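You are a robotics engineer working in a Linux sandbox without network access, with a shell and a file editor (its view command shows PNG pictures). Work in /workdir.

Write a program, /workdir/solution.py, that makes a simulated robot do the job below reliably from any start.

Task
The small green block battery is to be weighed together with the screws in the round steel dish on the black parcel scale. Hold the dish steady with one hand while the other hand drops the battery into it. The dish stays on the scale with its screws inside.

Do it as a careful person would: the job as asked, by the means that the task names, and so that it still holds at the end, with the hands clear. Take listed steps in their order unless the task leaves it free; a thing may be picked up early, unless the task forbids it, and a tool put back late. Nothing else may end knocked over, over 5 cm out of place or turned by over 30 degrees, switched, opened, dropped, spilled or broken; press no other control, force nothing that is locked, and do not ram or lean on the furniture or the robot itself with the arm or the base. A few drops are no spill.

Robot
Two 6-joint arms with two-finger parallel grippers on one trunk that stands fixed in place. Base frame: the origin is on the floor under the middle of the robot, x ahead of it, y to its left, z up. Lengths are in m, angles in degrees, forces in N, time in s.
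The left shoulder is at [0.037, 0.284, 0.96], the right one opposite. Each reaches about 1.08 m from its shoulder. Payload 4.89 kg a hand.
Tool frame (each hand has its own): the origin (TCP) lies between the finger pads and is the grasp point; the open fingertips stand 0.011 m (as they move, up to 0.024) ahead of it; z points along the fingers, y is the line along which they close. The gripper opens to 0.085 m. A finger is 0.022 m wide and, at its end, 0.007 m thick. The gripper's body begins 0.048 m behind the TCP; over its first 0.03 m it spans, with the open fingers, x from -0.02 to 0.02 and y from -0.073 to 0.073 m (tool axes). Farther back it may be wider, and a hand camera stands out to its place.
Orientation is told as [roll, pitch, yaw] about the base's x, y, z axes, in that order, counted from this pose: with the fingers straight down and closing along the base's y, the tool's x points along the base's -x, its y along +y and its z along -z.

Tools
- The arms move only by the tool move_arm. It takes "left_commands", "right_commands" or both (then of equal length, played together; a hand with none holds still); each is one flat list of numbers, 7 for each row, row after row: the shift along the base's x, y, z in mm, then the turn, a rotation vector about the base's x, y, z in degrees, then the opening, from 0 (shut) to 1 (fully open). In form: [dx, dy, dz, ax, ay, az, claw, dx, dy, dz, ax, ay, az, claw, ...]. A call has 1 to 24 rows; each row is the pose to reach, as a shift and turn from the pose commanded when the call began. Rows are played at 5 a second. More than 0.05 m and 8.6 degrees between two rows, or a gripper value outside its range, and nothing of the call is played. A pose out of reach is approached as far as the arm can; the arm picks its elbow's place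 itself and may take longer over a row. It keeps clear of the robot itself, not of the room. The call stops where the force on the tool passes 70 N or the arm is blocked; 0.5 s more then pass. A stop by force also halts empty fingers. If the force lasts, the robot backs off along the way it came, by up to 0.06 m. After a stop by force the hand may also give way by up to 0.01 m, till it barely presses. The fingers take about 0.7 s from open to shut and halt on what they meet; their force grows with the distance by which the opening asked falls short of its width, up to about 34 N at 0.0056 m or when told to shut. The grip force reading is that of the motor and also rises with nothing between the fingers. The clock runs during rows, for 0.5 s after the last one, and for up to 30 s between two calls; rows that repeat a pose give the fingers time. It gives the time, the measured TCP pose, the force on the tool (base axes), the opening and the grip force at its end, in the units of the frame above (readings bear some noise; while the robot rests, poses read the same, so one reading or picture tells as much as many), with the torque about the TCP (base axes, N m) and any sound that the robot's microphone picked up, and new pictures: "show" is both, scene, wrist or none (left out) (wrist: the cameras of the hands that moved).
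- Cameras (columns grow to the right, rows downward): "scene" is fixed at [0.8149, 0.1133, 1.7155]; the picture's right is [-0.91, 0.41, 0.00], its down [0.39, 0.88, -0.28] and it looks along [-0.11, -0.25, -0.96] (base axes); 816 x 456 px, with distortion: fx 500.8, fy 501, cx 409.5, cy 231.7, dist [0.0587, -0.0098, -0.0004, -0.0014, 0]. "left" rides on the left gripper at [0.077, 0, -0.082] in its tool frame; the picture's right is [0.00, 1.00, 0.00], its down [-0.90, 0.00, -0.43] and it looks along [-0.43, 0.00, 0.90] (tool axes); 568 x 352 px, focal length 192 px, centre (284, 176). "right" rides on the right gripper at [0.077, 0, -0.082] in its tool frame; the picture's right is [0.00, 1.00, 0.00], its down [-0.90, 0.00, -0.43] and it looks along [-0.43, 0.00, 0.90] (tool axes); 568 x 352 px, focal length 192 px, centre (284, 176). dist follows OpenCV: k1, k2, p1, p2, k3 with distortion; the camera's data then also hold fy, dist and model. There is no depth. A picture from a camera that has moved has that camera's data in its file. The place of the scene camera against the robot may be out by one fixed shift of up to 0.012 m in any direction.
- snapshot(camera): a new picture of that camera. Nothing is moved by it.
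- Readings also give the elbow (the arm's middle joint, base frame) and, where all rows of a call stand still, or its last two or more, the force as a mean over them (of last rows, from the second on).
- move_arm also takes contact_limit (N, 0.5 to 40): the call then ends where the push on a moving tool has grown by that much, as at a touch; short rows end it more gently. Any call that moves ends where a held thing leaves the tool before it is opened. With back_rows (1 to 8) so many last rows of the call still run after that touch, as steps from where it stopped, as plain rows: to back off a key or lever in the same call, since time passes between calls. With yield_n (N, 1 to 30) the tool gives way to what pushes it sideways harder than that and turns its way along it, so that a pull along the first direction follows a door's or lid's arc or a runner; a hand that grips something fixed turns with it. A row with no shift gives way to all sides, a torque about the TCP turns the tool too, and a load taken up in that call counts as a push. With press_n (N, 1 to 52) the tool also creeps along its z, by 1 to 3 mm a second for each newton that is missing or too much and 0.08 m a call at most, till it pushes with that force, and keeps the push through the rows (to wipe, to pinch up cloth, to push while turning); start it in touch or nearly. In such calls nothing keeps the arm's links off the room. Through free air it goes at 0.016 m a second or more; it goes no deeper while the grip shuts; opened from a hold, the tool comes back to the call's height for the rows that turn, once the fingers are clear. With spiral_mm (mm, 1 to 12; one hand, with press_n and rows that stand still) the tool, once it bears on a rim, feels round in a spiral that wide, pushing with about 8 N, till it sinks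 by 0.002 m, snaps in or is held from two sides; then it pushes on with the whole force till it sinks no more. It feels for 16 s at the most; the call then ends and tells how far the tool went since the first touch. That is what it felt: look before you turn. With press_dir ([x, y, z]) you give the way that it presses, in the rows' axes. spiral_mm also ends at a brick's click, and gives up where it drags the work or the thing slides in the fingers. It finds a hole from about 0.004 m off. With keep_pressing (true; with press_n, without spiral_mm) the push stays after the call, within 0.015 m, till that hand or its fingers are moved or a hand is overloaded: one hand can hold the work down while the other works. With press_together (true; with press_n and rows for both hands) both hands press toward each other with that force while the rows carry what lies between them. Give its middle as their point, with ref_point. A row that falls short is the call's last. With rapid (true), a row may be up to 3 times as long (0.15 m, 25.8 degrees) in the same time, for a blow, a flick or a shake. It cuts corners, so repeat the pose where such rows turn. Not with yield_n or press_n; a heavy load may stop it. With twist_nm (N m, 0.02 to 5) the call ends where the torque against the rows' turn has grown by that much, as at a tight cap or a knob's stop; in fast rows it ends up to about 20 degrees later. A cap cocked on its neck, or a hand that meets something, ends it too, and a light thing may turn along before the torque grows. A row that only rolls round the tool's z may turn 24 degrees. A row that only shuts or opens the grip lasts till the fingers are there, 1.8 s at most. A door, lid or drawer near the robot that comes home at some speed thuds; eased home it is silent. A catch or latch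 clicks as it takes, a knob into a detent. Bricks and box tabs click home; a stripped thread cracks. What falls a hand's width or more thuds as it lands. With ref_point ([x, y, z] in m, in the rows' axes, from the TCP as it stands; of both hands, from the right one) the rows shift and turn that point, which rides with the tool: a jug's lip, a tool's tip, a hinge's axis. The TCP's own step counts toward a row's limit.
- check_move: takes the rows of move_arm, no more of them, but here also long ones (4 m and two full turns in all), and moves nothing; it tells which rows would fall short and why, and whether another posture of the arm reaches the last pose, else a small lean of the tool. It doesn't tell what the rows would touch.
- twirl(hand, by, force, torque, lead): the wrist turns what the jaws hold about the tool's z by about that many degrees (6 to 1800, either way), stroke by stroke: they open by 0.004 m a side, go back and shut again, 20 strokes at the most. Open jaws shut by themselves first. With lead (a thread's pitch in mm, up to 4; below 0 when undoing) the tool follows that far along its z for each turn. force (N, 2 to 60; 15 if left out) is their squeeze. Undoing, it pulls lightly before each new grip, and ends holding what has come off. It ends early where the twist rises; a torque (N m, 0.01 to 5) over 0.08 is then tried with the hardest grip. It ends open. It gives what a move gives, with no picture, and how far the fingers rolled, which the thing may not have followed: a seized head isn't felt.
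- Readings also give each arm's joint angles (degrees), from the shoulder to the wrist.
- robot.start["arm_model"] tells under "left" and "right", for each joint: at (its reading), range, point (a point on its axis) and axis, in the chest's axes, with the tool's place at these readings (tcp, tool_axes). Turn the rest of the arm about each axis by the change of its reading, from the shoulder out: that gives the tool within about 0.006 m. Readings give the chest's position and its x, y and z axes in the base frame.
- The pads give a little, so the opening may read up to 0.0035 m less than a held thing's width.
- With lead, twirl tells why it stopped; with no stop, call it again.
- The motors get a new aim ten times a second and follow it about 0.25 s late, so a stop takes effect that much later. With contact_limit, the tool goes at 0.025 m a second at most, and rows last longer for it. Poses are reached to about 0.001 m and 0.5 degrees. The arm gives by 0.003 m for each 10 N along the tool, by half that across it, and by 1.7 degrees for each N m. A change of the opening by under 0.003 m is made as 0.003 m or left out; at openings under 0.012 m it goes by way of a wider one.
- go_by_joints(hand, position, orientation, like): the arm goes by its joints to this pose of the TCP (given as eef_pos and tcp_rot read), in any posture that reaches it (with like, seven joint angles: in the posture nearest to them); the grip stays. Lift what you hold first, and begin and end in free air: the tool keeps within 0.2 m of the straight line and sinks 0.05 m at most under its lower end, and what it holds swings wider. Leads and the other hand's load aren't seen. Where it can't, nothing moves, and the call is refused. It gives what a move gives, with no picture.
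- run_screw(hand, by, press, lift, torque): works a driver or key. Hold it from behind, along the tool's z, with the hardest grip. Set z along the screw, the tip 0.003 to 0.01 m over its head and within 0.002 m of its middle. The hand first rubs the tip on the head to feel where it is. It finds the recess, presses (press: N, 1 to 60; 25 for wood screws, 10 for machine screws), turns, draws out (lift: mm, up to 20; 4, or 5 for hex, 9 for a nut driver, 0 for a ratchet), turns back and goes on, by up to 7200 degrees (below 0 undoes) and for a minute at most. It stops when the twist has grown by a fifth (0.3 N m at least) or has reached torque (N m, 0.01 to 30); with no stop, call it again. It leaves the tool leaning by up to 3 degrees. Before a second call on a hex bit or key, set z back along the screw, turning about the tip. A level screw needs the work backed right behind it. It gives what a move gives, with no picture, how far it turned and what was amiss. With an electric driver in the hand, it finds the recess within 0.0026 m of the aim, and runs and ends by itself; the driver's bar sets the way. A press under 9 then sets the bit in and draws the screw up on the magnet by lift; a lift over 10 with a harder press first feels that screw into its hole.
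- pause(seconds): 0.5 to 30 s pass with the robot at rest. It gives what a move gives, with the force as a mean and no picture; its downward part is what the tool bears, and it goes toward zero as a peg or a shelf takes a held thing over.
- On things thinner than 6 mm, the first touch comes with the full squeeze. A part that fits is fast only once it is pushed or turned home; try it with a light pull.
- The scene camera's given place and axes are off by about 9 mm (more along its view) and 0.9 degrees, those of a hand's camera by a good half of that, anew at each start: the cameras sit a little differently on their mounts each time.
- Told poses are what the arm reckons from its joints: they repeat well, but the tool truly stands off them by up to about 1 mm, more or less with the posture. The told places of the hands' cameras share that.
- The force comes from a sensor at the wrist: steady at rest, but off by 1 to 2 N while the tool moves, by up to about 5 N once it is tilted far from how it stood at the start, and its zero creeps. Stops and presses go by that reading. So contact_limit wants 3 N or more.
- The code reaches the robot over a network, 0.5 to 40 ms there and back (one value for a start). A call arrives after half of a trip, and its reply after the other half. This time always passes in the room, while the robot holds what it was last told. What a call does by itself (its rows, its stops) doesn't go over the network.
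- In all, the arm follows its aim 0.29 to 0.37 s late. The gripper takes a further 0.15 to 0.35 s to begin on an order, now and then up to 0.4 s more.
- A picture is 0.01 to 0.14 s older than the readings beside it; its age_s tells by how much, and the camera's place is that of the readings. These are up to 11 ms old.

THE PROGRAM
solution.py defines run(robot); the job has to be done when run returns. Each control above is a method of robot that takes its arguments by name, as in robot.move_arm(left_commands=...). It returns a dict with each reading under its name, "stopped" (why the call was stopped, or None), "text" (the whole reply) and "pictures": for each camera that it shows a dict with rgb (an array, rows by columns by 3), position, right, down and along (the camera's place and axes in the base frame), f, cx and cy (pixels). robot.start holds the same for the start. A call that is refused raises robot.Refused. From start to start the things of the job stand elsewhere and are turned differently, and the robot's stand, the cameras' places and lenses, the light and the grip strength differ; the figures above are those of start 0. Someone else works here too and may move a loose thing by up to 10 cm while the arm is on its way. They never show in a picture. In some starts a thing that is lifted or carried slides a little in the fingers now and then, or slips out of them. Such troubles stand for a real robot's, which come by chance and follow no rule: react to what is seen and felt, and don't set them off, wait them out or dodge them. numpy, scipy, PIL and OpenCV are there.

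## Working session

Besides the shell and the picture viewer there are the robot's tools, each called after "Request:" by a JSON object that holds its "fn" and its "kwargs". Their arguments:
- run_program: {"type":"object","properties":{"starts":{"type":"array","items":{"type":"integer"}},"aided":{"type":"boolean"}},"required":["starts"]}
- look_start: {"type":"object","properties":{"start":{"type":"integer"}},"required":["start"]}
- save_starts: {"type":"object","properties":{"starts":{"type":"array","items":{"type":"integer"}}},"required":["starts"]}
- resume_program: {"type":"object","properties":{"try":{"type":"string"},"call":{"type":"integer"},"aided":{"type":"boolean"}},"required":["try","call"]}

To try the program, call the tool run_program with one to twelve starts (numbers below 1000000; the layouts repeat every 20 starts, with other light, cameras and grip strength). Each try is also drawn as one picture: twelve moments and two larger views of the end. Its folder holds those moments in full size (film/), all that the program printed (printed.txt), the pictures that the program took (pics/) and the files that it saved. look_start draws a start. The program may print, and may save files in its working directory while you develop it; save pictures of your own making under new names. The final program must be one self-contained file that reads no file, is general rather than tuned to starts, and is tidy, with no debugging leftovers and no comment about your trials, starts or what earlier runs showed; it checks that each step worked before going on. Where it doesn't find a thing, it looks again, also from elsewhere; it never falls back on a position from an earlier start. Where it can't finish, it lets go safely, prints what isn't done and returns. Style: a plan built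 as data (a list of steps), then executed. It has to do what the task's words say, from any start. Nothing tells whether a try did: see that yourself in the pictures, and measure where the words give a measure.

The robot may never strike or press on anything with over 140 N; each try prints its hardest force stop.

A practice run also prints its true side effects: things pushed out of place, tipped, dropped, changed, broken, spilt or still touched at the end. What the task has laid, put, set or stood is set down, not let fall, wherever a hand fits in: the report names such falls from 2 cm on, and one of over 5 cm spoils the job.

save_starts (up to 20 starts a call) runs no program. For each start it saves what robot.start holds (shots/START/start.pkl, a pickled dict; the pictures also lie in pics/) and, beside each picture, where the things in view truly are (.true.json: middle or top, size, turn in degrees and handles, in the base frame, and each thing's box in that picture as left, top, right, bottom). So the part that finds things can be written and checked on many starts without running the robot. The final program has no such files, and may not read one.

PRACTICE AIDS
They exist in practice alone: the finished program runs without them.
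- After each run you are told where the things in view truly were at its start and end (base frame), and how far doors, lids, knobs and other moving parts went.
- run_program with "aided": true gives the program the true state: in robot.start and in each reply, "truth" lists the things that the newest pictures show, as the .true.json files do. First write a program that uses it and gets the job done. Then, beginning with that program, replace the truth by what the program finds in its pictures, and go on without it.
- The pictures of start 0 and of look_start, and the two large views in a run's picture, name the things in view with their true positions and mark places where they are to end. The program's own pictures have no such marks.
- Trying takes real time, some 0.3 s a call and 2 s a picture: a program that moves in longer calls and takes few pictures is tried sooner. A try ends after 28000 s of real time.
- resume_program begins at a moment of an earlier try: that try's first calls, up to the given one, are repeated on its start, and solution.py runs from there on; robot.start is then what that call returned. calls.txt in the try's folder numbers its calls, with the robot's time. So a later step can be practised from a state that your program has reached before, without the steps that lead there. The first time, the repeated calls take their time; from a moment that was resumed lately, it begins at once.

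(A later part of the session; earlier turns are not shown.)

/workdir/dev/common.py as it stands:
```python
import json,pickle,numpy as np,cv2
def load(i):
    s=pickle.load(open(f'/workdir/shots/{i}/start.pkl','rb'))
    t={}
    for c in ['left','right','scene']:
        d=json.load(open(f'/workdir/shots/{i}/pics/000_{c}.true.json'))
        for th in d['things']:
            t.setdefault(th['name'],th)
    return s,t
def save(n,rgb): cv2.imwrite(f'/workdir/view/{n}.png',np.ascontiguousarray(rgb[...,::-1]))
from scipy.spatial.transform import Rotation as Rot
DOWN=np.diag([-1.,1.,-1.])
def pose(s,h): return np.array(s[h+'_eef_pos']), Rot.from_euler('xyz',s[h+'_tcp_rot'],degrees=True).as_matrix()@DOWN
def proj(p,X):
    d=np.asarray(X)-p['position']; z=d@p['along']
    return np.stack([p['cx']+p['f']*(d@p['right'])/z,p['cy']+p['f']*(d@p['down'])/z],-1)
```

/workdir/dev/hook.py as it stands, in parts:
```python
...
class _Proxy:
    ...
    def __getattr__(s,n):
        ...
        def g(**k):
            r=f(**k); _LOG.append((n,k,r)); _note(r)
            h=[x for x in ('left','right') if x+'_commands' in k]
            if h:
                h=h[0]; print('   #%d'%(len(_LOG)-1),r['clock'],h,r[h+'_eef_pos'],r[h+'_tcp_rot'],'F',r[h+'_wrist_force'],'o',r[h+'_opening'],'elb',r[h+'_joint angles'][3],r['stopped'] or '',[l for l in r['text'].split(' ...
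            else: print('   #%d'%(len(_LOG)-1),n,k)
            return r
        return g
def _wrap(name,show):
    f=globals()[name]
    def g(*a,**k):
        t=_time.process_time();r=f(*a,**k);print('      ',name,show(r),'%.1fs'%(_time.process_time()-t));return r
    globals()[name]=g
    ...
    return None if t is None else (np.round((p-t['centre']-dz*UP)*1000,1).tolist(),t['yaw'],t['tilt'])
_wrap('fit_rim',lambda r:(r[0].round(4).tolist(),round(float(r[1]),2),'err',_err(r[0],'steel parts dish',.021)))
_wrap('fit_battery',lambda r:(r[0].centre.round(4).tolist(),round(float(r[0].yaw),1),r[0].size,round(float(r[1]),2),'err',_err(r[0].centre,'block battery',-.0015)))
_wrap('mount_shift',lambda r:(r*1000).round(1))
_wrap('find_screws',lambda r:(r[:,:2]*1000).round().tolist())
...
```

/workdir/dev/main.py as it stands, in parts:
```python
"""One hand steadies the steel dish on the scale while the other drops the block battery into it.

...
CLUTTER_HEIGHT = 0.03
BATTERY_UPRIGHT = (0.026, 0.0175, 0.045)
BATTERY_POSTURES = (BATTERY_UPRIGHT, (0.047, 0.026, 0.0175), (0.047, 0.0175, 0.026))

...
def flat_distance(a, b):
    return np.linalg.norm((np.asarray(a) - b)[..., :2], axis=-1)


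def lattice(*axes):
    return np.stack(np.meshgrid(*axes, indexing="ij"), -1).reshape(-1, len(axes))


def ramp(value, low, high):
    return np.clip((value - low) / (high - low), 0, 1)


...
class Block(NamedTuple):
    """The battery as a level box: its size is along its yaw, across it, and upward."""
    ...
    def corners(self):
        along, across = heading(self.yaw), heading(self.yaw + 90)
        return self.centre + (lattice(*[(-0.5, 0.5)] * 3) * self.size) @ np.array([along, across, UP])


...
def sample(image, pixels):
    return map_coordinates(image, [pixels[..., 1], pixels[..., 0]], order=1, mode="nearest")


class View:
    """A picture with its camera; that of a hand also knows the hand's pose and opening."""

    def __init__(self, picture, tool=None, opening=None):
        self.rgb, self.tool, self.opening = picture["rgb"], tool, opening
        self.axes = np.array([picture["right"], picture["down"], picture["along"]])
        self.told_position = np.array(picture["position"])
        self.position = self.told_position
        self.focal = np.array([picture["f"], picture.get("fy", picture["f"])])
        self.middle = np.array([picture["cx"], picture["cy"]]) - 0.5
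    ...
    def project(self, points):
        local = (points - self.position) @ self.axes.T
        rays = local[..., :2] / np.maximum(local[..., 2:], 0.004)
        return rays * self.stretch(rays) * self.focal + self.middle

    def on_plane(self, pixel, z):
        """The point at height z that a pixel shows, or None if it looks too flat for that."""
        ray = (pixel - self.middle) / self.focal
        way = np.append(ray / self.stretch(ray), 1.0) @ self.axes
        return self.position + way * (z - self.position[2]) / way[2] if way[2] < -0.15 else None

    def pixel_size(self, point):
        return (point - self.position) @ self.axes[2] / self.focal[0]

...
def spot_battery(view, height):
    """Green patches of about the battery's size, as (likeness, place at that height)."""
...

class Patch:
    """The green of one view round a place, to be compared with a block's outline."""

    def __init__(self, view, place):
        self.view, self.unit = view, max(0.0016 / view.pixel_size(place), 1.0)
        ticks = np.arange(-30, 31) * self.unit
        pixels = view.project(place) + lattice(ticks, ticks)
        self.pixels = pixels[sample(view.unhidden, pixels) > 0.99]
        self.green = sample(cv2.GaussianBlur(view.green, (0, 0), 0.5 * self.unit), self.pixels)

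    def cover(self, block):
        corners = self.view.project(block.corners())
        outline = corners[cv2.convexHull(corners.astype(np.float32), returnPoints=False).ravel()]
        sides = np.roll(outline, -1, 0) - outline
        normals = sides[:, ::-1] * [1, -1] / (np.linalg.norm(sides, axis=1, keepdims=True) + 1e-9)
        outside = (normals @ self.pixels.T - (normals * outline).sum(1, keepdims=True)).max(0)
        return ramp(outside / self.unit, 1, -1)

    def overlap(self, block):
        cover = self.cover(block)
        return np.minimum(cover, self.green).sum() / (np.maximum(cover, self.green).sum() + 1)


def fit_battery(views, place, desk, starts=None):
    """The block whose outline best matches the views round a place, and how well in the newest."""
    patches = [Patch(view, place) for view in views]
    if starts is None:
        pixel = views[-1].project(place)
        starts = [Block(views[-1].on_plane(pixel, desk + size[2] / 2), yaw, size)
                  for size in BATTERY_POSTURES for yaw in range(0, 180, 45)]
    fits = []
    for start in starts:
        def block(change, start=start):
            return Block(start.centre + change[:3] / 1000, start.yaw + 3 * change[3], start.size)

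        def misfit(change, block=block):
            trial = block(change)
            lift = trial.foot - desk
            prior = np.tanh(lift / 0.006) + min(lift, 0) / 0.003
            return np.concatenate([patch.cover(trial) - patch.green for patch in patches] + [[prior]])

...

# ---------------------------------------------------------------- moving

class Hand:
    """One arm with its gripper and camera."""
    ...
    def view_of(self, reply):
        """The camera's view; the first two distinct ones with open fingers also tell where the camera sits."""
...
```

```bash
cd /workdir/runs; head -c 5000 006_start1/printed.txt; echo ------; head -c 6000 006_start7/printed.txt; echo -----; head -c 3500 006_start5/printed.txt
```

```text
       mount_shift [2.1 0.3 2.2] 0.3s
       mount_shift [8.1 1.8 0. ] 0.2s
   #1 snapshot {'camera': 'scene'}
   #2 snapshot {'camera': 'left'}
   #3 5.4 left [0.9132, 0.1019, 0.959] [-0.2, -10.0, 0.1] F [-0.1, 0.2, 0.2] o 0.0851 elb 27.7  
   #4 snapshot {'camera': 'left'}
       mount_shift [2.1 0.3 2.2] 0.5s
       fit_rim ([0.8994, 0.101, 0.809], 0.88, 'err', ([1.4, 1.0, -1.0], -90.0, 0)) 0.1s
       find_screws [[-20.0, -12.0], [9.0, 21.0], [19.0, -19.0]] 0.0s
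   #5 8.1 left [0.8996, 0.1969, 0.8732] [-19.9, -0.3, -0.2] F [0.1, -0.1, 0.1] o 0.0355 elb 45.6  
   #6 snapshot {'camera': 'left'}
       fit_rim ([0.8994, 0.101, 0.8084], 0.84, 'err', ([1.4, 1.0, -1.6], -90.0, 0)) 0.1s
   #7 9.4 left [0.8996, 0.1882, 0.8486] [-19.7, 0.2, 0.3] F [0.1, -0.2, 0.3] o 0.0355 elb 46.1  
   #8 11.7 left [0.8994, 0.1764, 0.8162] [-20.1, 0.1, -0.1] F [0.0, -0.1, 0.5] o 0.0355 elb 47.1  
   #9 snapshot {'camera': 'left'}
       fit_rim ([0.8984, 0.1006, 0.8084], 0.79, 'err', ([0.4, 0.6, -1.6], -90.0, 0)) 0.0s
   #10 13.0 left [0.8994, 0.1764, 0.8162] [-20.1, 0.1, -0.1] F [0.0, 0.1, 0.5] o 0.0115 elb 47.1  
   #11 14.3 left [0.8992, 0.1761, 0.8164] [-20.1, 0.0, -0.3] F [-1.0, -1.1, 0.7] o 0.0051 elb 47.2  
   #12 pause {'seconds': 0.5}
   #13 snapshot {'camera': 'left'}
       fit_rim ([0.8998, 0.1012, 0.8084], 0.77, 'err', ([0.8, 0.2, -1.6], -89.0, 0)) 0.0s
   #14 snapshot {'camera': 'scene'}
   #15 snapshot {'camera': 'right'}
   #16 18.5 right [0.8011, -0.0707, 0.8884] [-0.1, 0.1, 25.0] F [-0.4, 0.2, 0.1] o 0.0851 elb 53.7  
   #17 snapshot {'camera': 'right'}
       mount_shift [7.8 1.8 0. ] 0.4s
       fit_battery ([0.8033, -0.0771, 0.7668], 82.0, (0.026, 0.0175, 0.045), 0.78, 'err', ([2.3, 0.9, -5.7], 82.0, 0)) 0.1s
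       grasp az -8 width 0.0260 tilt 15 spare 0.160 release cost 1.46 spare 0.035 [-0.029 -0.033  0.015] 1.0s
   #18 22.2 right [0.7864, -0.075, 0.8424] [0.2, -15.3, -7.8] F [0.6, 0.3, -0.6] o 0.0541 elb 74.9  
   #19 snapshot {'camera': 'right'}
       fit_battery ([0.8032, -0.0776, 0.7672], 84.3, (0.026, 0.0175, 0.045), 0.88, 'err', ([2.2, 0.4, -5.3], 82.0, 0)) 0.4s
       grasp az -6 width 0.0260 tilt 15 spare 0.162 release cost 1.46 spare 0.035 [-0.029 -0.033  0.015] 0.9s
   #20 24.7 right [0.7897, -0.0762, 0.8276] [-0.3, -14.7, -5.6] F [0.3, 0.0, -0.7] o 0.0541 elb 74.5  
   #21 27.4 right [0.8015, -0.0775, 0.7842] [0.1, -15.2, -5.7] F [0.4, 0.2, -0.5] o 0.0541 elb 73.6  
   #22 snapshot {'camera': 'right'}
       fit_battery ([0.8034, -0.0784, 0.7685], 80.3, (0.026, 0.0175, 0.045), 0.94, 'err', ([2.4, -0.4, -4.0], 82.0, 0)) 0.0s
   #23 29.6 right [0.8014, -0.0776, 0.7843] [0.1, -15.2, -5.7] F [0.4, 0.2, 0.3] o 0.0264 elb 73.6  
   #24 32.7 right [0.8603, 0.081, 0.8714] [0.0, -15.1, 31.8] F [0.4, -0.2, -1.5] o 0.0264 elb 33.2  
   #25 33.8 right [0.8595, 0.08, 0.8723] [0.0, -15.1, 31.8] F [0.5, 0.2, -1.8] o 0.0264 elb 33.6  
   #26 pause {'seconds': 0.5}
   #27 37.7 right [0.8593, 0.0805, 0.8259] [0.3, -15.5, 31.7] F [0.6, 0.2, -0.2] o 0.0264 elb 36.8 stopped in row 3 (right hand): the force on the tool changed by as much as was asked; the commanded pose now lies on the row's line, as far along as the tool got 
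   #28 38.8 right [0.8597, 0.0804, 0.8276] [0.4, -15.5, 31.7] F [0.3, 0.4, -1.8] o 0.0264 elb 36.7  
   #29 40.0 right [0.8596, 0.0804, 0.8277] [0.4, -15.5, 31.7] F [0.4, 0.4, -1.2] o 0.0403 elb 36.7  
   #30 42.1 right [0.8464, 0.0719, 0.9256] [0.4, -15.5, 31.7] F [0.5, 0.1, -1.8] o 0.0403 elb 36.7  
   #31 snapshot {'camera': 'left'}
   #32 snapshot {'camera': 'right'}
   #33 43.9 left [0.8994, 0.1764, 0.8164] [-20.1, 0.0, -0.2] F [0.1, 0.2, 0.3] o 0.036 elb 47.2  
   #34 45.6 left [0.8995, 0.1965, 0.8728] [-20.1, 0.0, -0.2] F [0.0, -0.5, -0.2] o 0.036 elb 45.4  
   #35 snapshot {'camera': 'left'}
       fit_rim ([0.9004, 0.1026, 0.8084], 0.84, 'err', ([0.4, 1.6, -1.6], -89.0, 0)) 0.0s
   #36 47.5 left [0.7832, 0.2576, 0.9686] [-20.1, 0.0, -0.1] F [0.4, -0.2, -0.4] o 0.036 elb 72.3  
   #37 49.4 right [0.7441, -0.0223, 0.9683] [0.4, -15.5, 31.7] F [0.7, 0.3, -1.5] o 0.0403 elb 73.7  
Done: the battery lies in the dish on the scale.
------
       mount_shift [-3.3  0.6  7.6] 0.3s
       mount_shift [ 0.   1.8 -6.5] 0.2s
   #1 snapshot {'camera': 'scene'}
   #2 snapshot {'camera': 'left'}
   #3 5.6 left [0.9638, 0.1024, 0.956] [0.0, -24.9, -0.2] F [-0.4, -0.3, -0.3] o 0.0851 elb 34.5  
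   #4 snapshot {'camera': 'left'}
       mount_shift [-3.3  0.3  7. ] 0.5s
       fit_rim ([0.996, 0.0984, 0.809], 0.84, 'err', ([-2.0, -1.6, -1.0], -90.0, 0)) 0.1s
       find_screws [[-18.0, -12.0], [9.0, 19.0], [16.0, -18.0]] 0.0s
   #5 8.2 left [0.9787, 0.1935, 0.8711] [-20.9, -14.0, 5.5] F [-0.2, -1.3, 0.6] o 0.0363 elb 39.6  
   #6 snapshot {'camera': 'left'}
       fit_rim ([0.996, 0.099, 0.81], 0.76, 'err', ([-2.0, -1.0, 0.0], -90.0, 0)) 0.1s
   #7 9.4 left [0.985, 0.1855, 0.8487] [-20.1, -14.1, 5.3] F [-0.9, -0.9, 0.4] o 0.0363 elb 37.2  
   #8 11.6 left [0.9943, 0.1741, 0.8178] [-20.8, -13.9, 5.0] F [-0.3, -1.2, 0.8] o 0.0363 elb 33.1  
   #9 snapshot {'camera': 'left'}
       fit_rim ([0.997, 0.1, 0.81], 0.67, 'err', ([-1.0, 0.0, 0.0], -90.0, 0)) 0.0s
   #10 12.9 left [0.9944, 0.1741, 0.8179] [-20.8, -13.9, 5.0] F [0.0, -0.8, 1.1] o 0.0123 elb 33.1  
   #11 14.1 left [0.9943, 0.1743, 0.8175] [-20.6, -13.9, 4.9] F [-0.3, -1.3, 1.0] o 0.0055 elb 33.0  
   #12 pause {'seconds': 0.5}
   #13 snapshot {'camera': 'left'}
       fit_rim ([0.997, 0.099, 0.81], 0.64, 'err', ([-1.0, 0.0, 0.0], -90.0, 0)) 0.0s
   #14 snapshot {'camera': 'scene'}
   #15 snapshot {'camera': 'right'}
   #16 18.9 right [0.9427, -0.1923, 0.8914] [0.1, -10.0, 14.5] F [0.5, -0.6, 0.2] o 0.0851 elb 36.5  
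   #17 snapshot {'camera': 'right'}
       mount_shift [-0.3  1.8 -5.9] 0.4s
       fit_battery ([0.9682, -0.1574, 0.767], 51.1, (0.026, 0.0175, 0.045), 0.78, 'err', ([4.2, 2.6, -5.5], 62.0, 0)) 0.2s
       grasp az 51 width 0.0175 tilt 45 spare 0.103 release cost 1.64 spare 0.026 [-0.012 -0.036  0.013] 0.7s
   #18 22.6 right [0.9385, -0.1938, 0.8251] [0.1, -45.0, 51.0] F [1.5, -2.8, -0.4] o 0.0451 elb 67.7  
   #19 snapshot {'camera': 'right'}
       fit_battery ([0.9665, -0.158, 0.7712], 51.6, (0.026, 0.0175, 0.045), 0.89, 'err', ([2.5, 2.0, -1.3], 62.0, 0)) 0.4s
       grasp az 52 width 0.0175 tilt 45 spare 0.105 release cost 1.64 spare 0.026 [-0.012 -0.036  0.013] 1.1s
   #20 25.4 right [0.944, -0.1867, 0.8188] [-0.5, -44.9, 51.9] F [1.2, -3.1, 0.0] o 0.0451 elb 65.9  
   #21 28.1 right [0.9632, -0.1621, 0.7859] [0.2, -44.9, 51.4] F [0.9, -3.6, -0.2] o 0.0451 elb 58.7  
   #22 snapshot {'camera': 'right'}
       fit_battery ([0.9664, -0.1568, 0.7725], 55.7, (0.026, 0.0175, 0.045), 0.93, 'err', ([2.4, 3.2, -0.0], 62.0, 0)) 0.0s
   #23 30.0 right [0.9632, -0.1621, 0.786] [0.2, -44.9, 51.5] F [1.0, -3.4, 0.3] o 0.0176 elb 58.7  
   #24 33.9 right [0.956, 0.0892, 0.871] [0.3, -45.4, 58.7] F [1.1, -3.5, -0.9] o 0.0176 elb 27.2  
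   #25 34.9 right [0.9569, 0.0898, 0.871] [0.5, -44.9, 58.6] F [0.6, -3.5, -1.2] o 0.0176 elb 26.0  
   #26 pause {'seconds': 0.5}
   #27 38.7 right [0.9564, 0.0893, 0.8215] [-0.2, -44.7, 59.0] F [0.7, -3.2, -0.4] o 0.0176 elb 26.5  
   #28 40.0 right [0.9564, 0.0893, 0.8215] [-0.2, -44.7, 59.0] F [0.9, -3.1, -0.1] o 0.0317 elb 26.5  
   #29 42.0 right [0.9347, 0.0536, 0.9041] [-0.2, -44.7, 59.0] F [1.3, -3.2, -0.7] o 0.0317 elb 42.4  
   #30 snapshot {'camera': 'left'}
   #31 snapshot {'camera': 'right'}
   #32 43.3 left [0.9937, 0.1746, 0.8172] [-21.0, -14.3, 5.0] F [-0.4, -1.1, 0.7] o 0.0361 elb 33.9  
   #33 44.7 left [0.9783, 0.1943, 0.8716] [-21.0, -14.3, 5.0] F [0.1, -2.4, 0.1] o 0.0361 elb 40.0  
   #34 snapshot {'camera': 'left'}
       fit_rim ([0.9964, 0.0984, 0.81], 0.76, 'err', ([-1.6, -0.6, 0.0], -90.0, 0)) 0.0s
   #35 46.6 left [0.8617, 0.2532, 0.9706] [-21.0, -14.4, 5.0] F [-0.1, -1.8, 1.0] o 0.0361 elb 70.7  
   #36 48.4 right [0.8287, -0.034, 0.9693] [-0.2, -44.8, 59.0] F [1.3, -2.7, -0.7] o 0.0317 elb 77.5  
Done: the battery lies in the dish on the scale.
-----
       mount_shift [ 2.1 -1.8 -0.5] 0.3s
       mount_shift [-1.2 -2.7 -4.9] 0.2s
   #1 snapshot {'camera': 'scene'}
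   #2 snapshot {'camera': 'left'}
   #3 5.3 left [0.9411, 0.102, 0.9578] [0.2, -20.0, 0.2] F [-0.5, -0.4, 0.3] o 0.0853 elb 35.2  
   #4 snapshot {'camera': 'left'}
       mount_shift [ 2.4 -2.1  0. ] 0.5s
       fit_rim ([0.9486, 0.1004, 0.8108], 0.89, 'err', ([0.6, 0.4, 0.8], -90.0, 0)) 0.1s
       find_screws [[-19.0, -12.0], [8.0, 19.0], [19.0, -19.0]] 0.0s
   #5 8.6 left [0.943, 0.1964, 0.8749] [-20.4, -4.7, 1.7] F [-0.4, 0.7, -0.3] o 0.0364 elb 37.1  
   #6 snapshot {'camera': 'left'}
       fit_rim ([0.9486, 0.1008, 0.8106], 0.85, 'err', ([0.6, 0.8, 0.6], -90.0, 0)) 0.1s
   #7 9.7 left [0.9451, 0.1879, 0.8511] [-19.9, -4.9, 1.6] F [-0.2, 1.2, -0.4] o 0.0364 elb 37.5  
   #8 11.9 left [0.9472, 0.1761, 0.8176] [-20.4, -4.7, 1.7] F [-0.1, 1.2, 0.1] o 0.0364 elb 37.2  
   #9 snapshot {'camera': 'left'}
       fit_rim ([0.9476, 0.1014, 0.8106], 0.8, 'err', ([-0.4, 1.4, 0.6], -90.0, 0)) 0.0s
   #10 13.2 left [0.9472, 0.1761, 0.8176] [-20.4, -4.7, 1.7] F [-0.1, 1.0, -0.1] o 0.0125 elb 37.2  
   #11 14.4 left [0.947, 0.1759, 0.8175] [-20.2, -4.7, 1.6] F [-1.3, 0.7, -0.1] o 0.0052 elb 37.1  
   #12 pause {'seconds': 0.5}
   #13 snapshot {'camera': 'left'}
       fit_rim ([0.9482, 0.1014, 0.8106], 0.69, 'err', ([-0.8, 1.4, 0.6], -89.0, 0)) 0.0s
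   #14 snapshot {'camera': 'scene'}
   #15 snapshot {'camera': 'right'}
   #16 18.9 right [0.9807, -0.03, 0.8841] [0.0, -29.9, 23.0] F [-0.3, 0.3, -1.0] o 0.0853 elb 31.5  
   #17 snapshot {'camera': 'right'}
       mount_shift [-1.2 -2.7 -4.9] 0.5s
       fit_battery ([1.0393, -0.0097, 0.7626], 19.5, (0.047, 0.0175, 0.026), 0.77, 'err', ([10.3, 5.3, -9.9], 0.0, 0)) 0.1s
Could not pick up the battery: no grasp of the battery is in reach.
   #18 snapshot {'camera': 'scene'}
   #19 snapshot {'camera': 'right'}
   #20 20.6 right [0.9808, -0.0301, 0.8846] [0.0, -30.0, 23.0] F [-0.3, 0.4, -0.9] o 0.0853 elb 31.6  
   #21 snapshot {'camera': 'right'}
       fit_battery ([1.0391, -0.0097, 0.7626], 199.5, (0.047, 0.0175, 0.026), 0.78, 'err', ([10.1, 5.3, -9.9], 0.0, 0)) 0.1s
Could not pick up the battery: no grasp of the battery is in reach.
   #22 snapshot {'camera': 'scene'}
   #23 snapshot {'camera': 'right'}
   #24 21.8 right [0.9801, -0.0286, 0.8845] [0.0, -30.0, 23.0] F [0.1, -0.1, -1.2] o 0.0853 elb 31.6  
   #25 snapshot {'camera': 'right'}
       fit_battery ([1.0389, -0.0097, 0.7624], 199.1, (0.047, 0.0175, 0.026), 0.78, 'err', ([9.9, 5.3, -10.1], 0.0, 0)) 0.1s
Could not pick up the battery: no grasp of the battery is in reach.
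   #26 snapshot {'camera': 'scene'}
   #27 snapshot {'camera': 'right'}
   #28 23.1 right [0.9809, -0.0302, 0.8844] [0.0, -30.0, 23.0] F [-0.4, -0.5, -1.3] o 0.0853 elb 31.6  
   #29 snapshot {'camera': 'right'}
       fit_battery ([1.0388, -0.01, 0.7627], 199.4, (0.047, 0.0175, 0.026), 0.78, 'err', ([9.8, 5.0, -9.8], 0.0, 0)) 0.2s
Could not pick up the battery: no grasp of the battery is in reach.
   #30 snapshot {'camera': 'scene'}
   #31 snapshot {'camera': 'right'}
   #32 24.4 right [0.9809, -0.0302, 0.8845] [0.0, -30.0, 23.0] F [0.1, -0.7, -1.0] o 0.0853 elb 31.6  
   #33 snapshot {'camera': 'right'}
       fit_battery ([1.0388, -0.01, 0.7626], 19.4, (0.047, 0.0175, 0.026), 0.78, 'err', ([9.8, 5.0, -9.9], 0.0, 0)) 0.2s
Could not pick up the battery: no grasp of the battery is in reach.
   #34 snapshot {'camera': 'scene'}
   #35 snapshot {'camera': 'right
```

View /workdir/runs/006_start7/film.png

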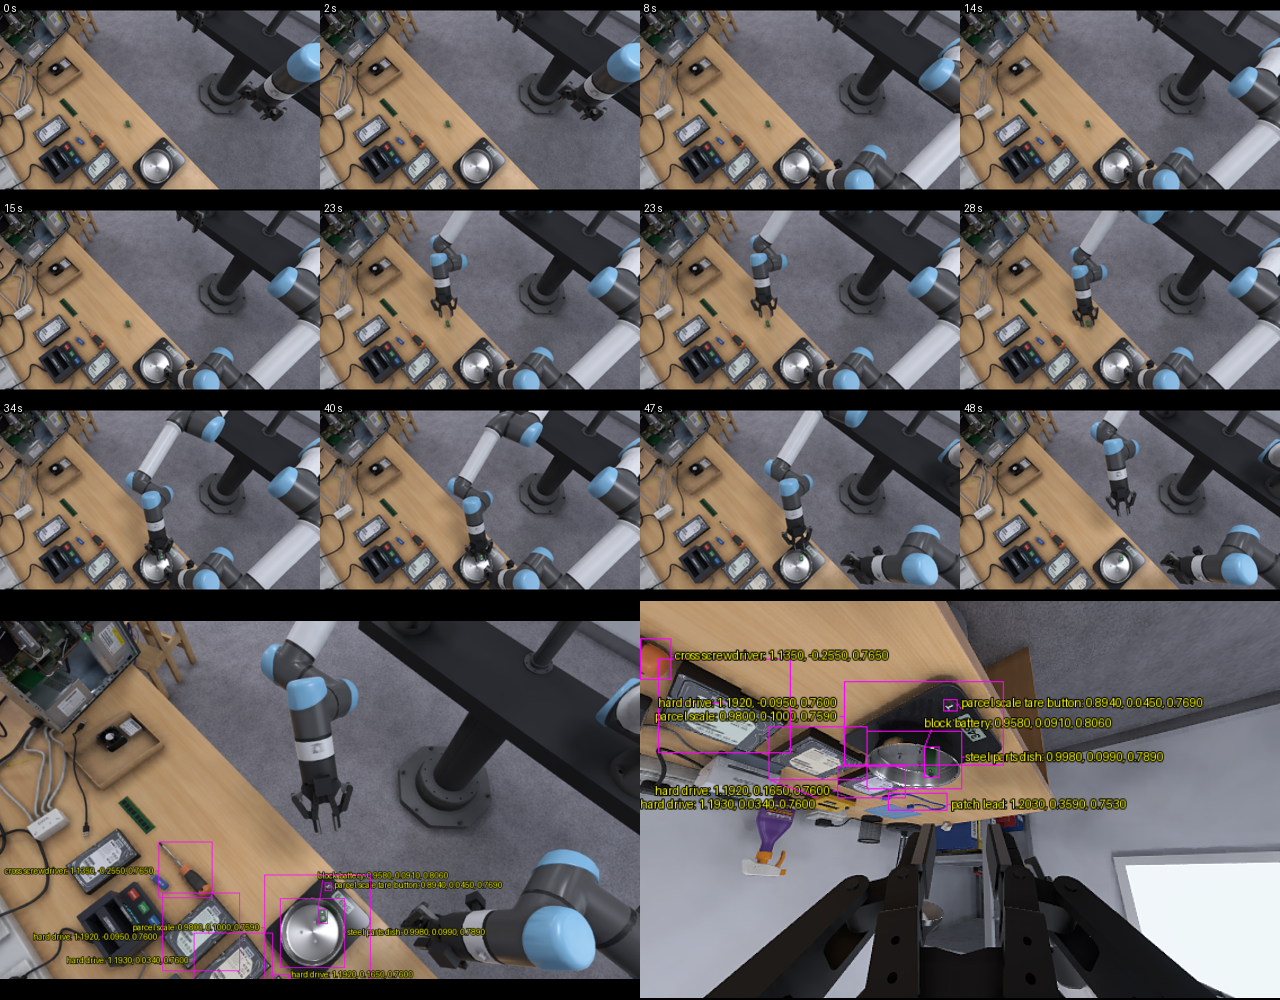

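View /workdir/runs/006_start5/pics/019_right.png

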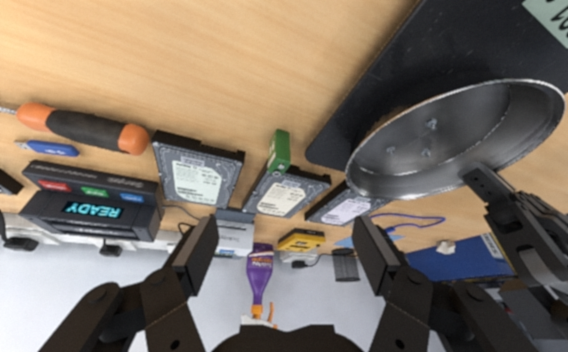

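```bash
cd /workdir/dev; cat > logs.py <<'EOF'
import pickle,numpy as np,cv2,importlib,glob
import main as M
from common import save,pose
class FakeRobot:
    def __init__(s,start): s.start=start
def views(run,hand='right'):
    """yield (index, view, truth dict) for hand snapshots of a run"""
    L=pickle.load(open(f'/workdir/runs/{run}/log.pkl','rb'))
    h=M.Hand(FakeRobot(L[0][2]),hand); T={}
    for i,(n,k,r) in enumerate(L):
        for t in r.get('truth') or []: T[t['name']]=t
        if n in('move_arm','pause'): h.reading=r
        if n=='snapshot' and k['camera']==hand: yield i,h.view_of(r),dict(T)
EOF
cat > t5.py <<'EOF'
from logs import *
tiles=[]
for run,ids in (('006_start1',(17,19,22)),('006_start7',(17,19,22)),('006_start5',(17,))):
    for i,v,T in views(run):
        if i not in ids: continue
        t=T['block battery']; print(run,i,t)
        b=M.Block(np.array(t['centre']),t['yaw'],(0.026,0.018,0.048))
        c=v.project(b.centre); R=45 if i<22 else 60
        x0,y0=(c-R).astype(int); k=360/(2*R)
        row=[]
        for im in (v.rgb,np.repeat((v.green*255).astype(np.uint8)[...,None],3,2)):
            crop=cv2.resize(im[y0:y0+2*R,x0:x0+2*R],(360,360),interpolation=cv2.INTER_CUBIC).copy()
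            P=(v.project(b.corners())-[x0,y0]+.5)*k-.5
            for p in P: cv2.circle(crop,tuple(p.round().astype(int).tolist()),2,(255,0,0),-1)
            row.append(crop)
        tiles.append(np.vstack(row))
while len(tiles)<8: tiles.append(tiles[0]*0)
save('t5',np.vstack([np.hstack(tiles[:4]),np.hstack(tiles[4:])]))
EOF
python t5.py
```

```text
006_start1 17 {'name': 'block battery', 'centre': [0.801, -0.078, 0.774], 'size': [0.026, 0.018, 0.048], 'yaw': 82.0, 'tilt': 0, 'foot_top_z': [0.75, 0.798]}
006_start1 19 {'name': 'block battery', 'centre': [0.801, -0.078, 0.774], 'size': [0.026, 0.018, 0.048], 'yaw': 82.0, 'tilt': 0, 'foot_top_z': [0.75, 0.798]}
006_start1 22 {'name': 'block battery', 'centre': [0.801, -0.078, 0.774], 'size': [0.026, 0.018, 0.048], 'yaw': 82.0, 'tilt': 0, 'foot_top_z': [0.75, 0.798]}
006_start7 17 {'name': 'block battery', 'centre': [0.964, -0.16, 0.774], 'size': [0.026, 0.018, 0.048], 'yaw': 62.0, 'tilt': 0, 'foot_top_z': [0.75, 0.798]}
006_start7 19 {'name': 'block battery', 'centre': [0.964, -0.16, 0.774], 'size': [0.026, 0.018, 0.048], 'yaw': 62.0, 'tilt': 0, 'foot_top_z': [0.75, 0.798]}
006_start7 22 {'name': 'block battery', 'centre': [0.964, -0.16, 0.774], 'size': [0.026, 0.018, 0.048], 'yaw': 62.0, 'tilt': 0, 'foot_top_z': [0.75, 0.798]}
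006_start5 17 {'name': 'block battery', 'centre': [1.029, -0.015, 0.774], 'size': [0.026, 0.018, 0.048], 'yaw': 0.0, 'tilt': 0, 'foot_top_z': [0.75, 0.798]}
```

View /workdir/view/t5.png

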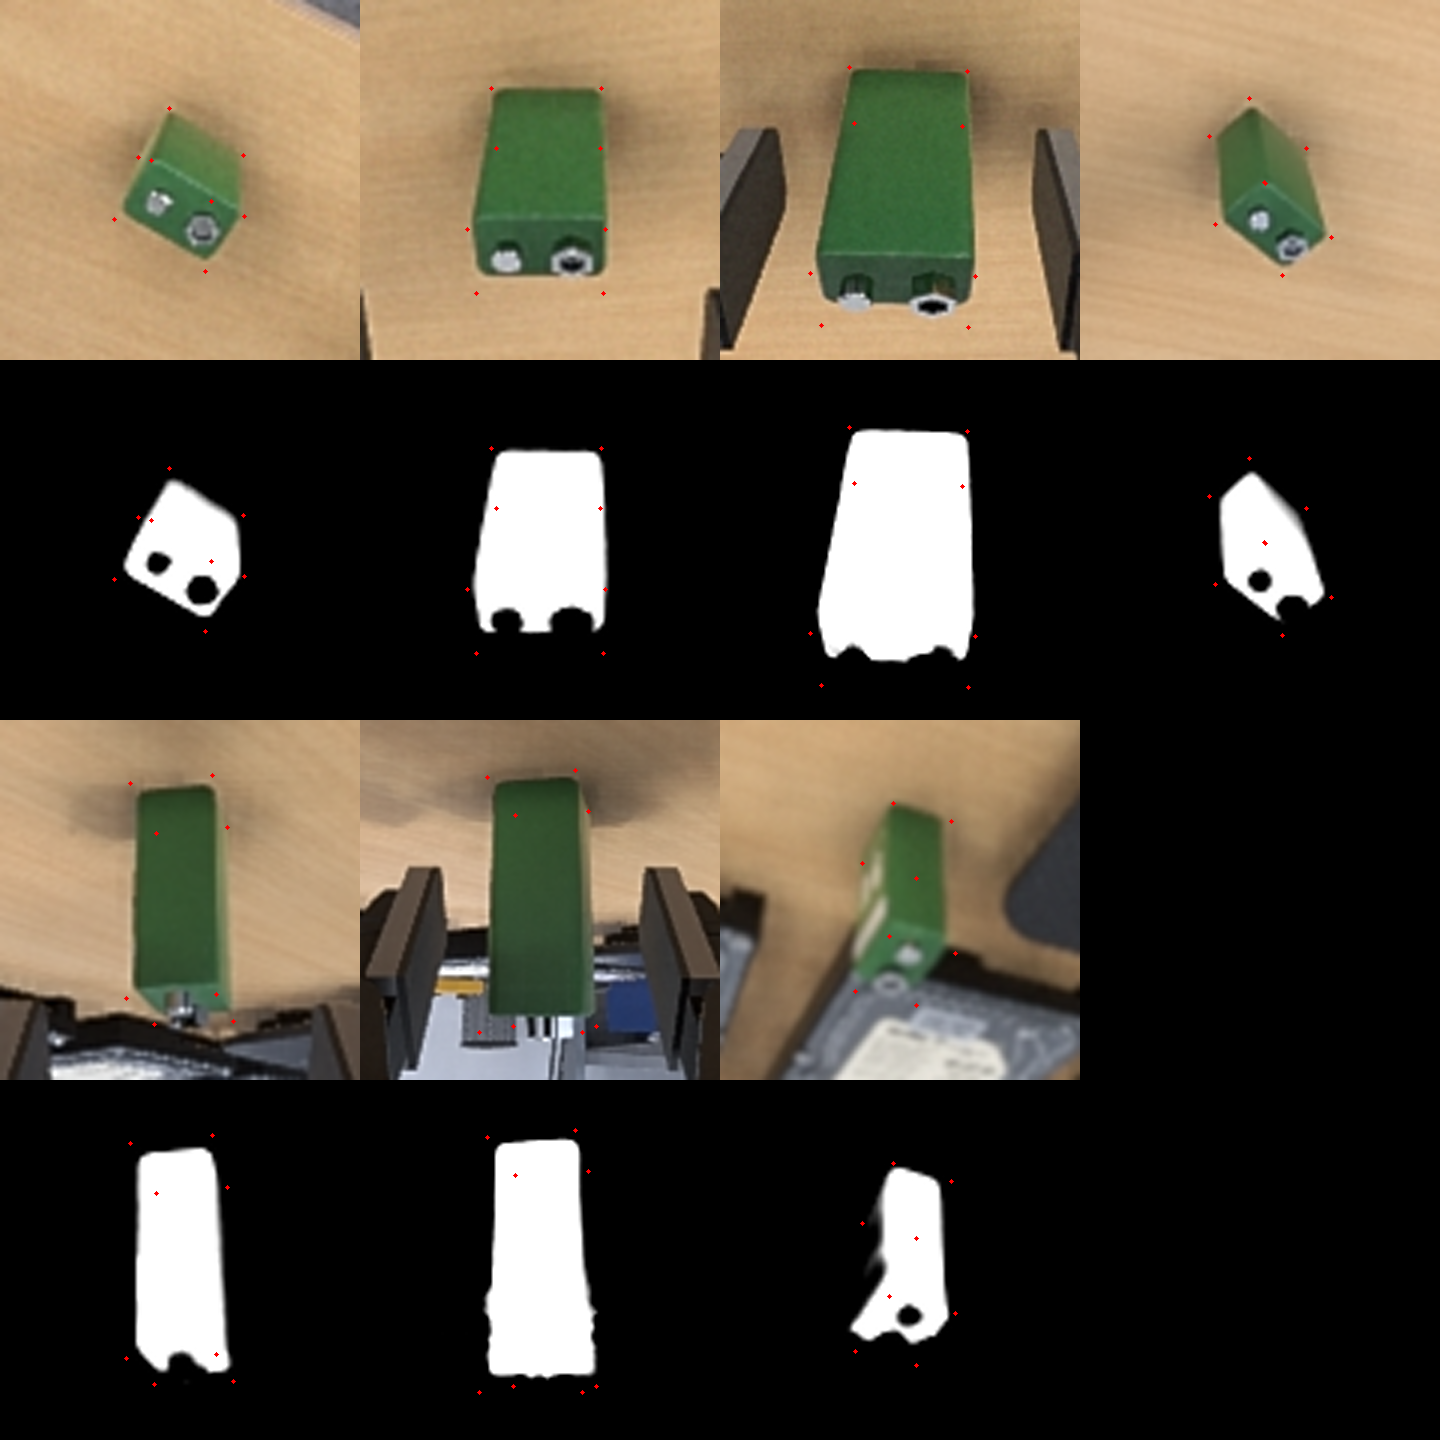

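```bash
cd /workdir/dev; python - <<'EOF'
import re
s=open('main.py').read()
a=s.index('class Patch:'); b=s.index('# ---------------------------------------------------------------- moving')
new='''class Patch:
    """The battery's green in one view round a place, with the label and terminals filled in."""

    def __init__(self, view, place):
        self.view, self.unit = view, 0.001 / view.pixel_size(place)
        ticks = np.arange(-45, 46) * self.unit
        pixels = view.project(place) + lattice(ticks, ticks)
        over_red, over_blue = (sample(tint, pixels) for tint in view.tint)
        green = (ramp(over_red, 0.1, 0.22) * ramp(over_blue, -0.22, -0.1)
                 * ramp(0.85 * over_red + 0.53 * over_blue, 0.08, 0.2))
        seen = sample(view.unhidden, pixels) > 0.99
        green = cv2.morphologyEx((green * seen).reshape(len(ticks), -1), cv2.MORPH_OPEN, np.ones((2, 2)))
        green = cv2.morphologyEx(green, cv2.MORPH_CLOSE, cv2.getStructuringElement(cv2.MORPH_ELLIPSE, (19, 19)))
        self.pixels, self.green = pixels[seen], cv2.GaussianBlur(green, (0, 0), 0.6).ravel()[seen]

    def cover(self, block):
        corners = self.view.project(block.corners())
        outline = corners[cv2.convexHull(corners.astype(np.float32), returnPoints=False).ravel()]
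        sides = np.roll(outline, -1, 0) - outline
        normals = sides[:, ::-1] * [1, -1] / (np.linalg.norm(sides, axis=1, keepdims=True) + 1e-9)
        outside = (normals @ self.pixels.T - (normals * outline).sum(1, keepdims=True)).max(0)
        return ramp(outside / self.unit, 1.2, -1.2)

    def overlap(self, block):
        cover = self.cover(block)
        return np.minimum(cover, self.green).sum() / (np.maximum(cover, self.green).sum() + 1)


def fit_battery(views, place, desk, starts=None):
    """The block whose outline best matches the views round a place, and how well in the newest."""
    patches = [Patch(view, place) for view in views]
    if starts is None:
        pixel = views[-1].project(place)
        starts = [Block(views[-1].on_plane(pixel, desk + size[2] / 2), yaw, size)
                  for size in BATTERY_POSTURES for yaw in range(0, 180, 45)]
    fits = []
    for start in starts:
        def block(change, start=start):
            return Block(start.centre + change[:3] / 1000, start.yaw + 3 * change[3], start.size)

        def misfit(change, block=block):
            trial = block(change)
            lift = trial.foot - desk
            prior = 5 * np.tanh(max(lift, 0) / 0.008) + min(lift, 0) / 0.001
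            return np.concatenate([patch.cover(trial) - patch.green for patch in patches] + [[prior]])

        result = least_squares(misfit, np.zeros(4), method="lm", ftol=1e-3, max_nfev=120)
        fits.append((result.cost, block(result.x)))
    best = min(fits, key=lambda fit: fit[0])[1]
    return best, patches[-1].overlap(best)


'''
open('main.py','w').write(s[:a]+new+s[b:])
EOF
cat > t6.py <<'EOF'
from logs import *
import time
tiles=[]
for run,ids in (('006_start1',(17,19,22)),('006_start7',(17,19,22)),('006_start5',(17,))):
    for i,v,T in views(run):
        if i not in ids: continue
        t=T['block battery']; c=np.array(t['centre'])-[0,0,.0015]
        seen=[p for _,p in M.spot_battery(v,.77) if M.flat_distance(p,c)<.04][0]
        P=M.Patch(v,seen); out=[]
        for size in M.BATTERY_POSTURES:
            px=v.project(seen); t0=time.time()
            b,m=M.fit_battery([v],seen,.75,[M.Block(v.on_plane(px,.75+size[2]/2),y,size) for y in range(0,180,45)])
            out.append((((b.centre-c)*1000).round(1).tolist(),round(float((b.yaw-t['yaw']+90)%180-90),1),round(m,2),round(float(((P.cover(b)-P.green)**2).sum()))))
        print(run,i,out,round(time.time()-t0,2))
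        im=np.zeros((91,91,3)); ij=((P.pixels-v.project(seen))/P.unit+45).round().astype(int)
        im[ij[:,1],ij[:,0],1]=P.green; im[ij[:,1],ij[:,0],0]=P.cover(M.Block(c,t['yaw'],M.BATTERY_UPRIGHT))
        tiles.append(cv2.resize((im*255).astype(np.uint8),(273,273)))
while len(tiles)<8: tiles.append(tiles[0]*0)
save('t6',np.vstack([np.hstack(tiles[:4]),np.hstack(tiles[4:])]))
EOF
python t6.py
```

```text
006_start1 17 [([1.2, 1.8, -1.9], 0.6, np.float64(0.92), 21), ([12.7, 5.1, -16.4], -70.1, np.float64(0.62), 394), ([5.6, 3.0, -12.1], -35.0, np.float64(0.57), 438)] 0.07
006_start1 19 [([1.5, 1.0, -2.0], -1.5, np.float64(0.93), 31), ([14.5, -3.9, -13.6], 78.9, np.float64(0.84), 120), ([12.7, -3.9, -10.6], 66.3, np.float64(0.71), 293)] 0.12
006_start1 22 [([2.2, 1.2, -2.0], 6.8, np.float64(0.94), 32), ([0.7, 0.3, 4.2], 84.3, np.float64(0.85), 145), ([4.8, -2.7, 0.2], 71.2, np.float64(0.78), 247)] 0.08
006_start7 17 [([3.3, 3.1, -2.7], -7.1, np.float64(0.89), 55), ([13.5, 8.3, -16.9], -24.6, np.float64(0.79), 165), ([11.2, 8.5, -11.1], -17.7, np.float64(0.73), 220)] 0.16
006_start7 19 [([3.9, 6.7, -0.7], -2.1, np.float64(0.96), 9), ([23.1, 30.1, -13.1], -10.9, np.float64(0.51), 475), ([-6.6, -7.2, 6.5], -9.1, np.float64(0.82), 119)] 0.07
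006_start7 22 [([1.1, 3.1, 1.0], -2.9, np.float64(0.95), 17), ([26.6, 34.5, -5.2], -10.0, np.float64(0.36), 862), ([-1.2, 1.4, 3.1], -5.6, np.float64(0.65), 427)] 0.05
006_start5 17 [([1.8, 1.9, -2.2], 10.5, np.float64(0.86), 80), ([18.1, 8.8, -13.4], 18.8, np.float64(0.74), 203), ([9.8, 4.7, -8.3], 15.1, np.float64(0.82), 112)] 0.12
```

View /workdir/view/t6.png

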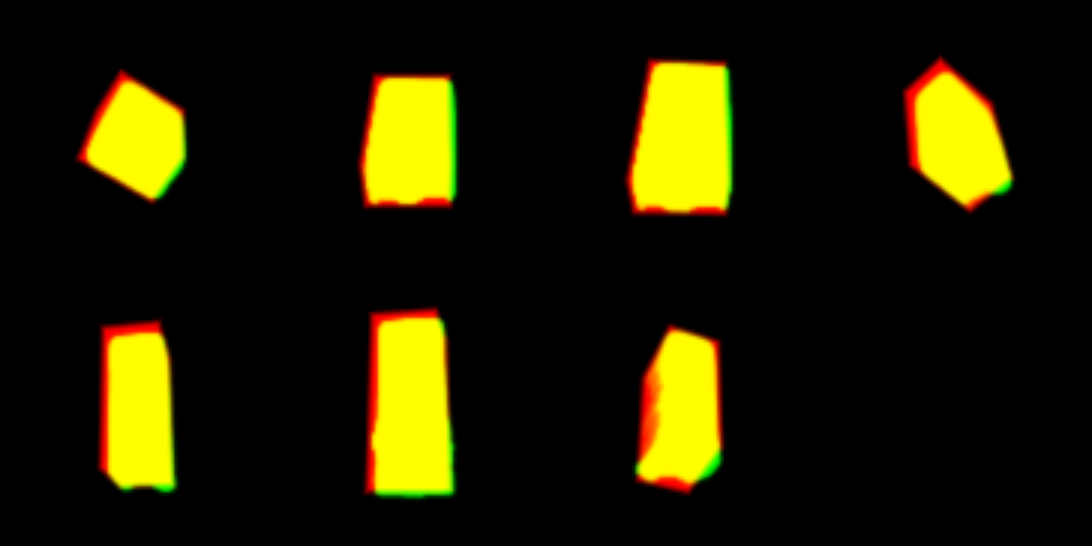

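```bash
cd /workdir/dev; python - <<'EOF'
s=open('main.py').read()
a=s.index('        over_red, over_blue = (sample(tint, pixels)'); b=s.index('    def cover(self, block):')
new='''        over_red, over_blue = (sample(tint, pixels) for tint in view.tint)
        greenish = (ramp(over_red, 0.1, 0.22) * ramp(over_blue, -0.22, -0.1)
                    * ramp(0.85 * over_red + 0.53 * over_blue, 0.08, 0.2))
        seen = sample(view.unhidden, pixels) > 0.99
        plainly_green = cv2.morphologyEx(sample(view.green, pixels).reshape(len(ticks), -1), cv2.MORPH_OPEN, disc(1))
        green = (greenish * seen).reshape(len(ticks), -1) * cv2.dilate(plainly_green, disc(6))
        green = cv2.GaussianBlur(cv2.morphologyEx(green, cv2.MORPH_CLOSE, disc(10)), (0, 0), 0.6)
        self.pixels, self.green = pixels[seen], green.ravel()[seen]

'''
s=s[:a]+new+s[b:]
s=s.replace('''class View:
''','''def disc(radius):
    return cv2.getStructuringElement(cv2.MORPH_ELLIPSE, (2 * radius + 1, 2 * radius + 1))


class View:
''',1)
s=s.replace("BATTERY_UPRIGHT = (0.026, 0.0175, 0.045)\nBATTERY_POSTURES = (BATTERY_UPRIGHT, (0.047, 0.026, 0.0175), (0.047, 0.0175, 0.026))","BATTERY_UPRIGHT = (0.0255, 0.017, 0.0445)\nBATTERY_POSTURES = (BATTERY_UPRIGHT, (0.0445, 0.0255, 0.017), (0.0445, 0.017, 0.0255))")
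open('main.py','w').write(s)
EOF
python t6.py
python - <<'EOF'
s=open('/workdir/dev/hook.py').read()
s=s.replace("""                h=h[0]; print(""","""                h=h[0]
                if r['stopped'] or 'sound' in r['text'] or 'hear' in r['text'] or 'short' in r['text']: print(""")
s=s.replace("            else: print('   #%d'%(len(_LOG)-1),n,k)\n","")
s=s.replace("r['stopped'] or ''","(r['stopped'] or '')[:70]")
s=s.replace("_wrap('fit_rim'","#_wrap('fit_rim'").replace("_wrap('mount_shift'","#_wrap('mount_shift'")
open('/workdir/dev/hook.py','w').write(s)
EOF
cat main.py hook.py > ../solution.py
```

```text
006_start1 17 [([0.4, 0.5, -1.3], -0.2, np.float64(0.95), 11), ([11.1, 3.4, -16.4], -70.5, np.float64(0.64), 347), ([5.8, 2.7, -12.0], -34.9, np.float64(0.59), 386)] 0.06
006_start1 19 [([-0.3, 0.6, -1.6], 5.3, np.float64(0.94), 22), ([10.0, -3.2, -9.9], 82.3, np.float64(0.86), 100), ([10.2, -4.1, -10.4], 65.0, np.float64(0.71), 276)] 0.09
006_start1 22 [([-0.1, 0.6, -1.4], 6.8, np.float64(0.95), 25), ([-3.2, 0.7, 6.1], 89.1, np.float64(0.84), 157), ([-0.5, -2.6, 3.1], 71.2, np.float64(0.79), 239)] 0.07
006_start7 17 [([2.3, 1.6, -2.4], -5.6, np.float64(0.91), 37), ([11.7, 6.6, -16.2], -25.4, np.float64(0.83), 125), ([9.7, 6.6, -10.9], -16.6, np.float64(0.76), 187)] 0.15
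006_start7 19 [([3.0, 4.0, -0.7], -1.8, np.float64(0.96), 7), ([22.4, 27.4, -12.9], -11.2, np.float64(0.5), 485), ([-10.2, -13.1, 8.4], -9.3, np.float64(0.82), 115)] 0.06
006_start7 22 [([0.4, 0.9, 0.5], -2.6, np.float64(0.95), 18), ([28.4, 32.4, -5.8], -14.2, np.float64(0.35), 867), ([-3.3, -2.5, 3.6], -5.7, np.float64(0.66), 417)] 0.04
006_start5 17 [([0.5, 0.2, -2.0], 8.9, np.float64(0.87), 71), ([16.0, 6.9, -12.8], 22.8, np.float64(0.72), 217), ([5.4, 1.9, -5.2], 14.6, np.float64(0.82), 111)] 0.08
```

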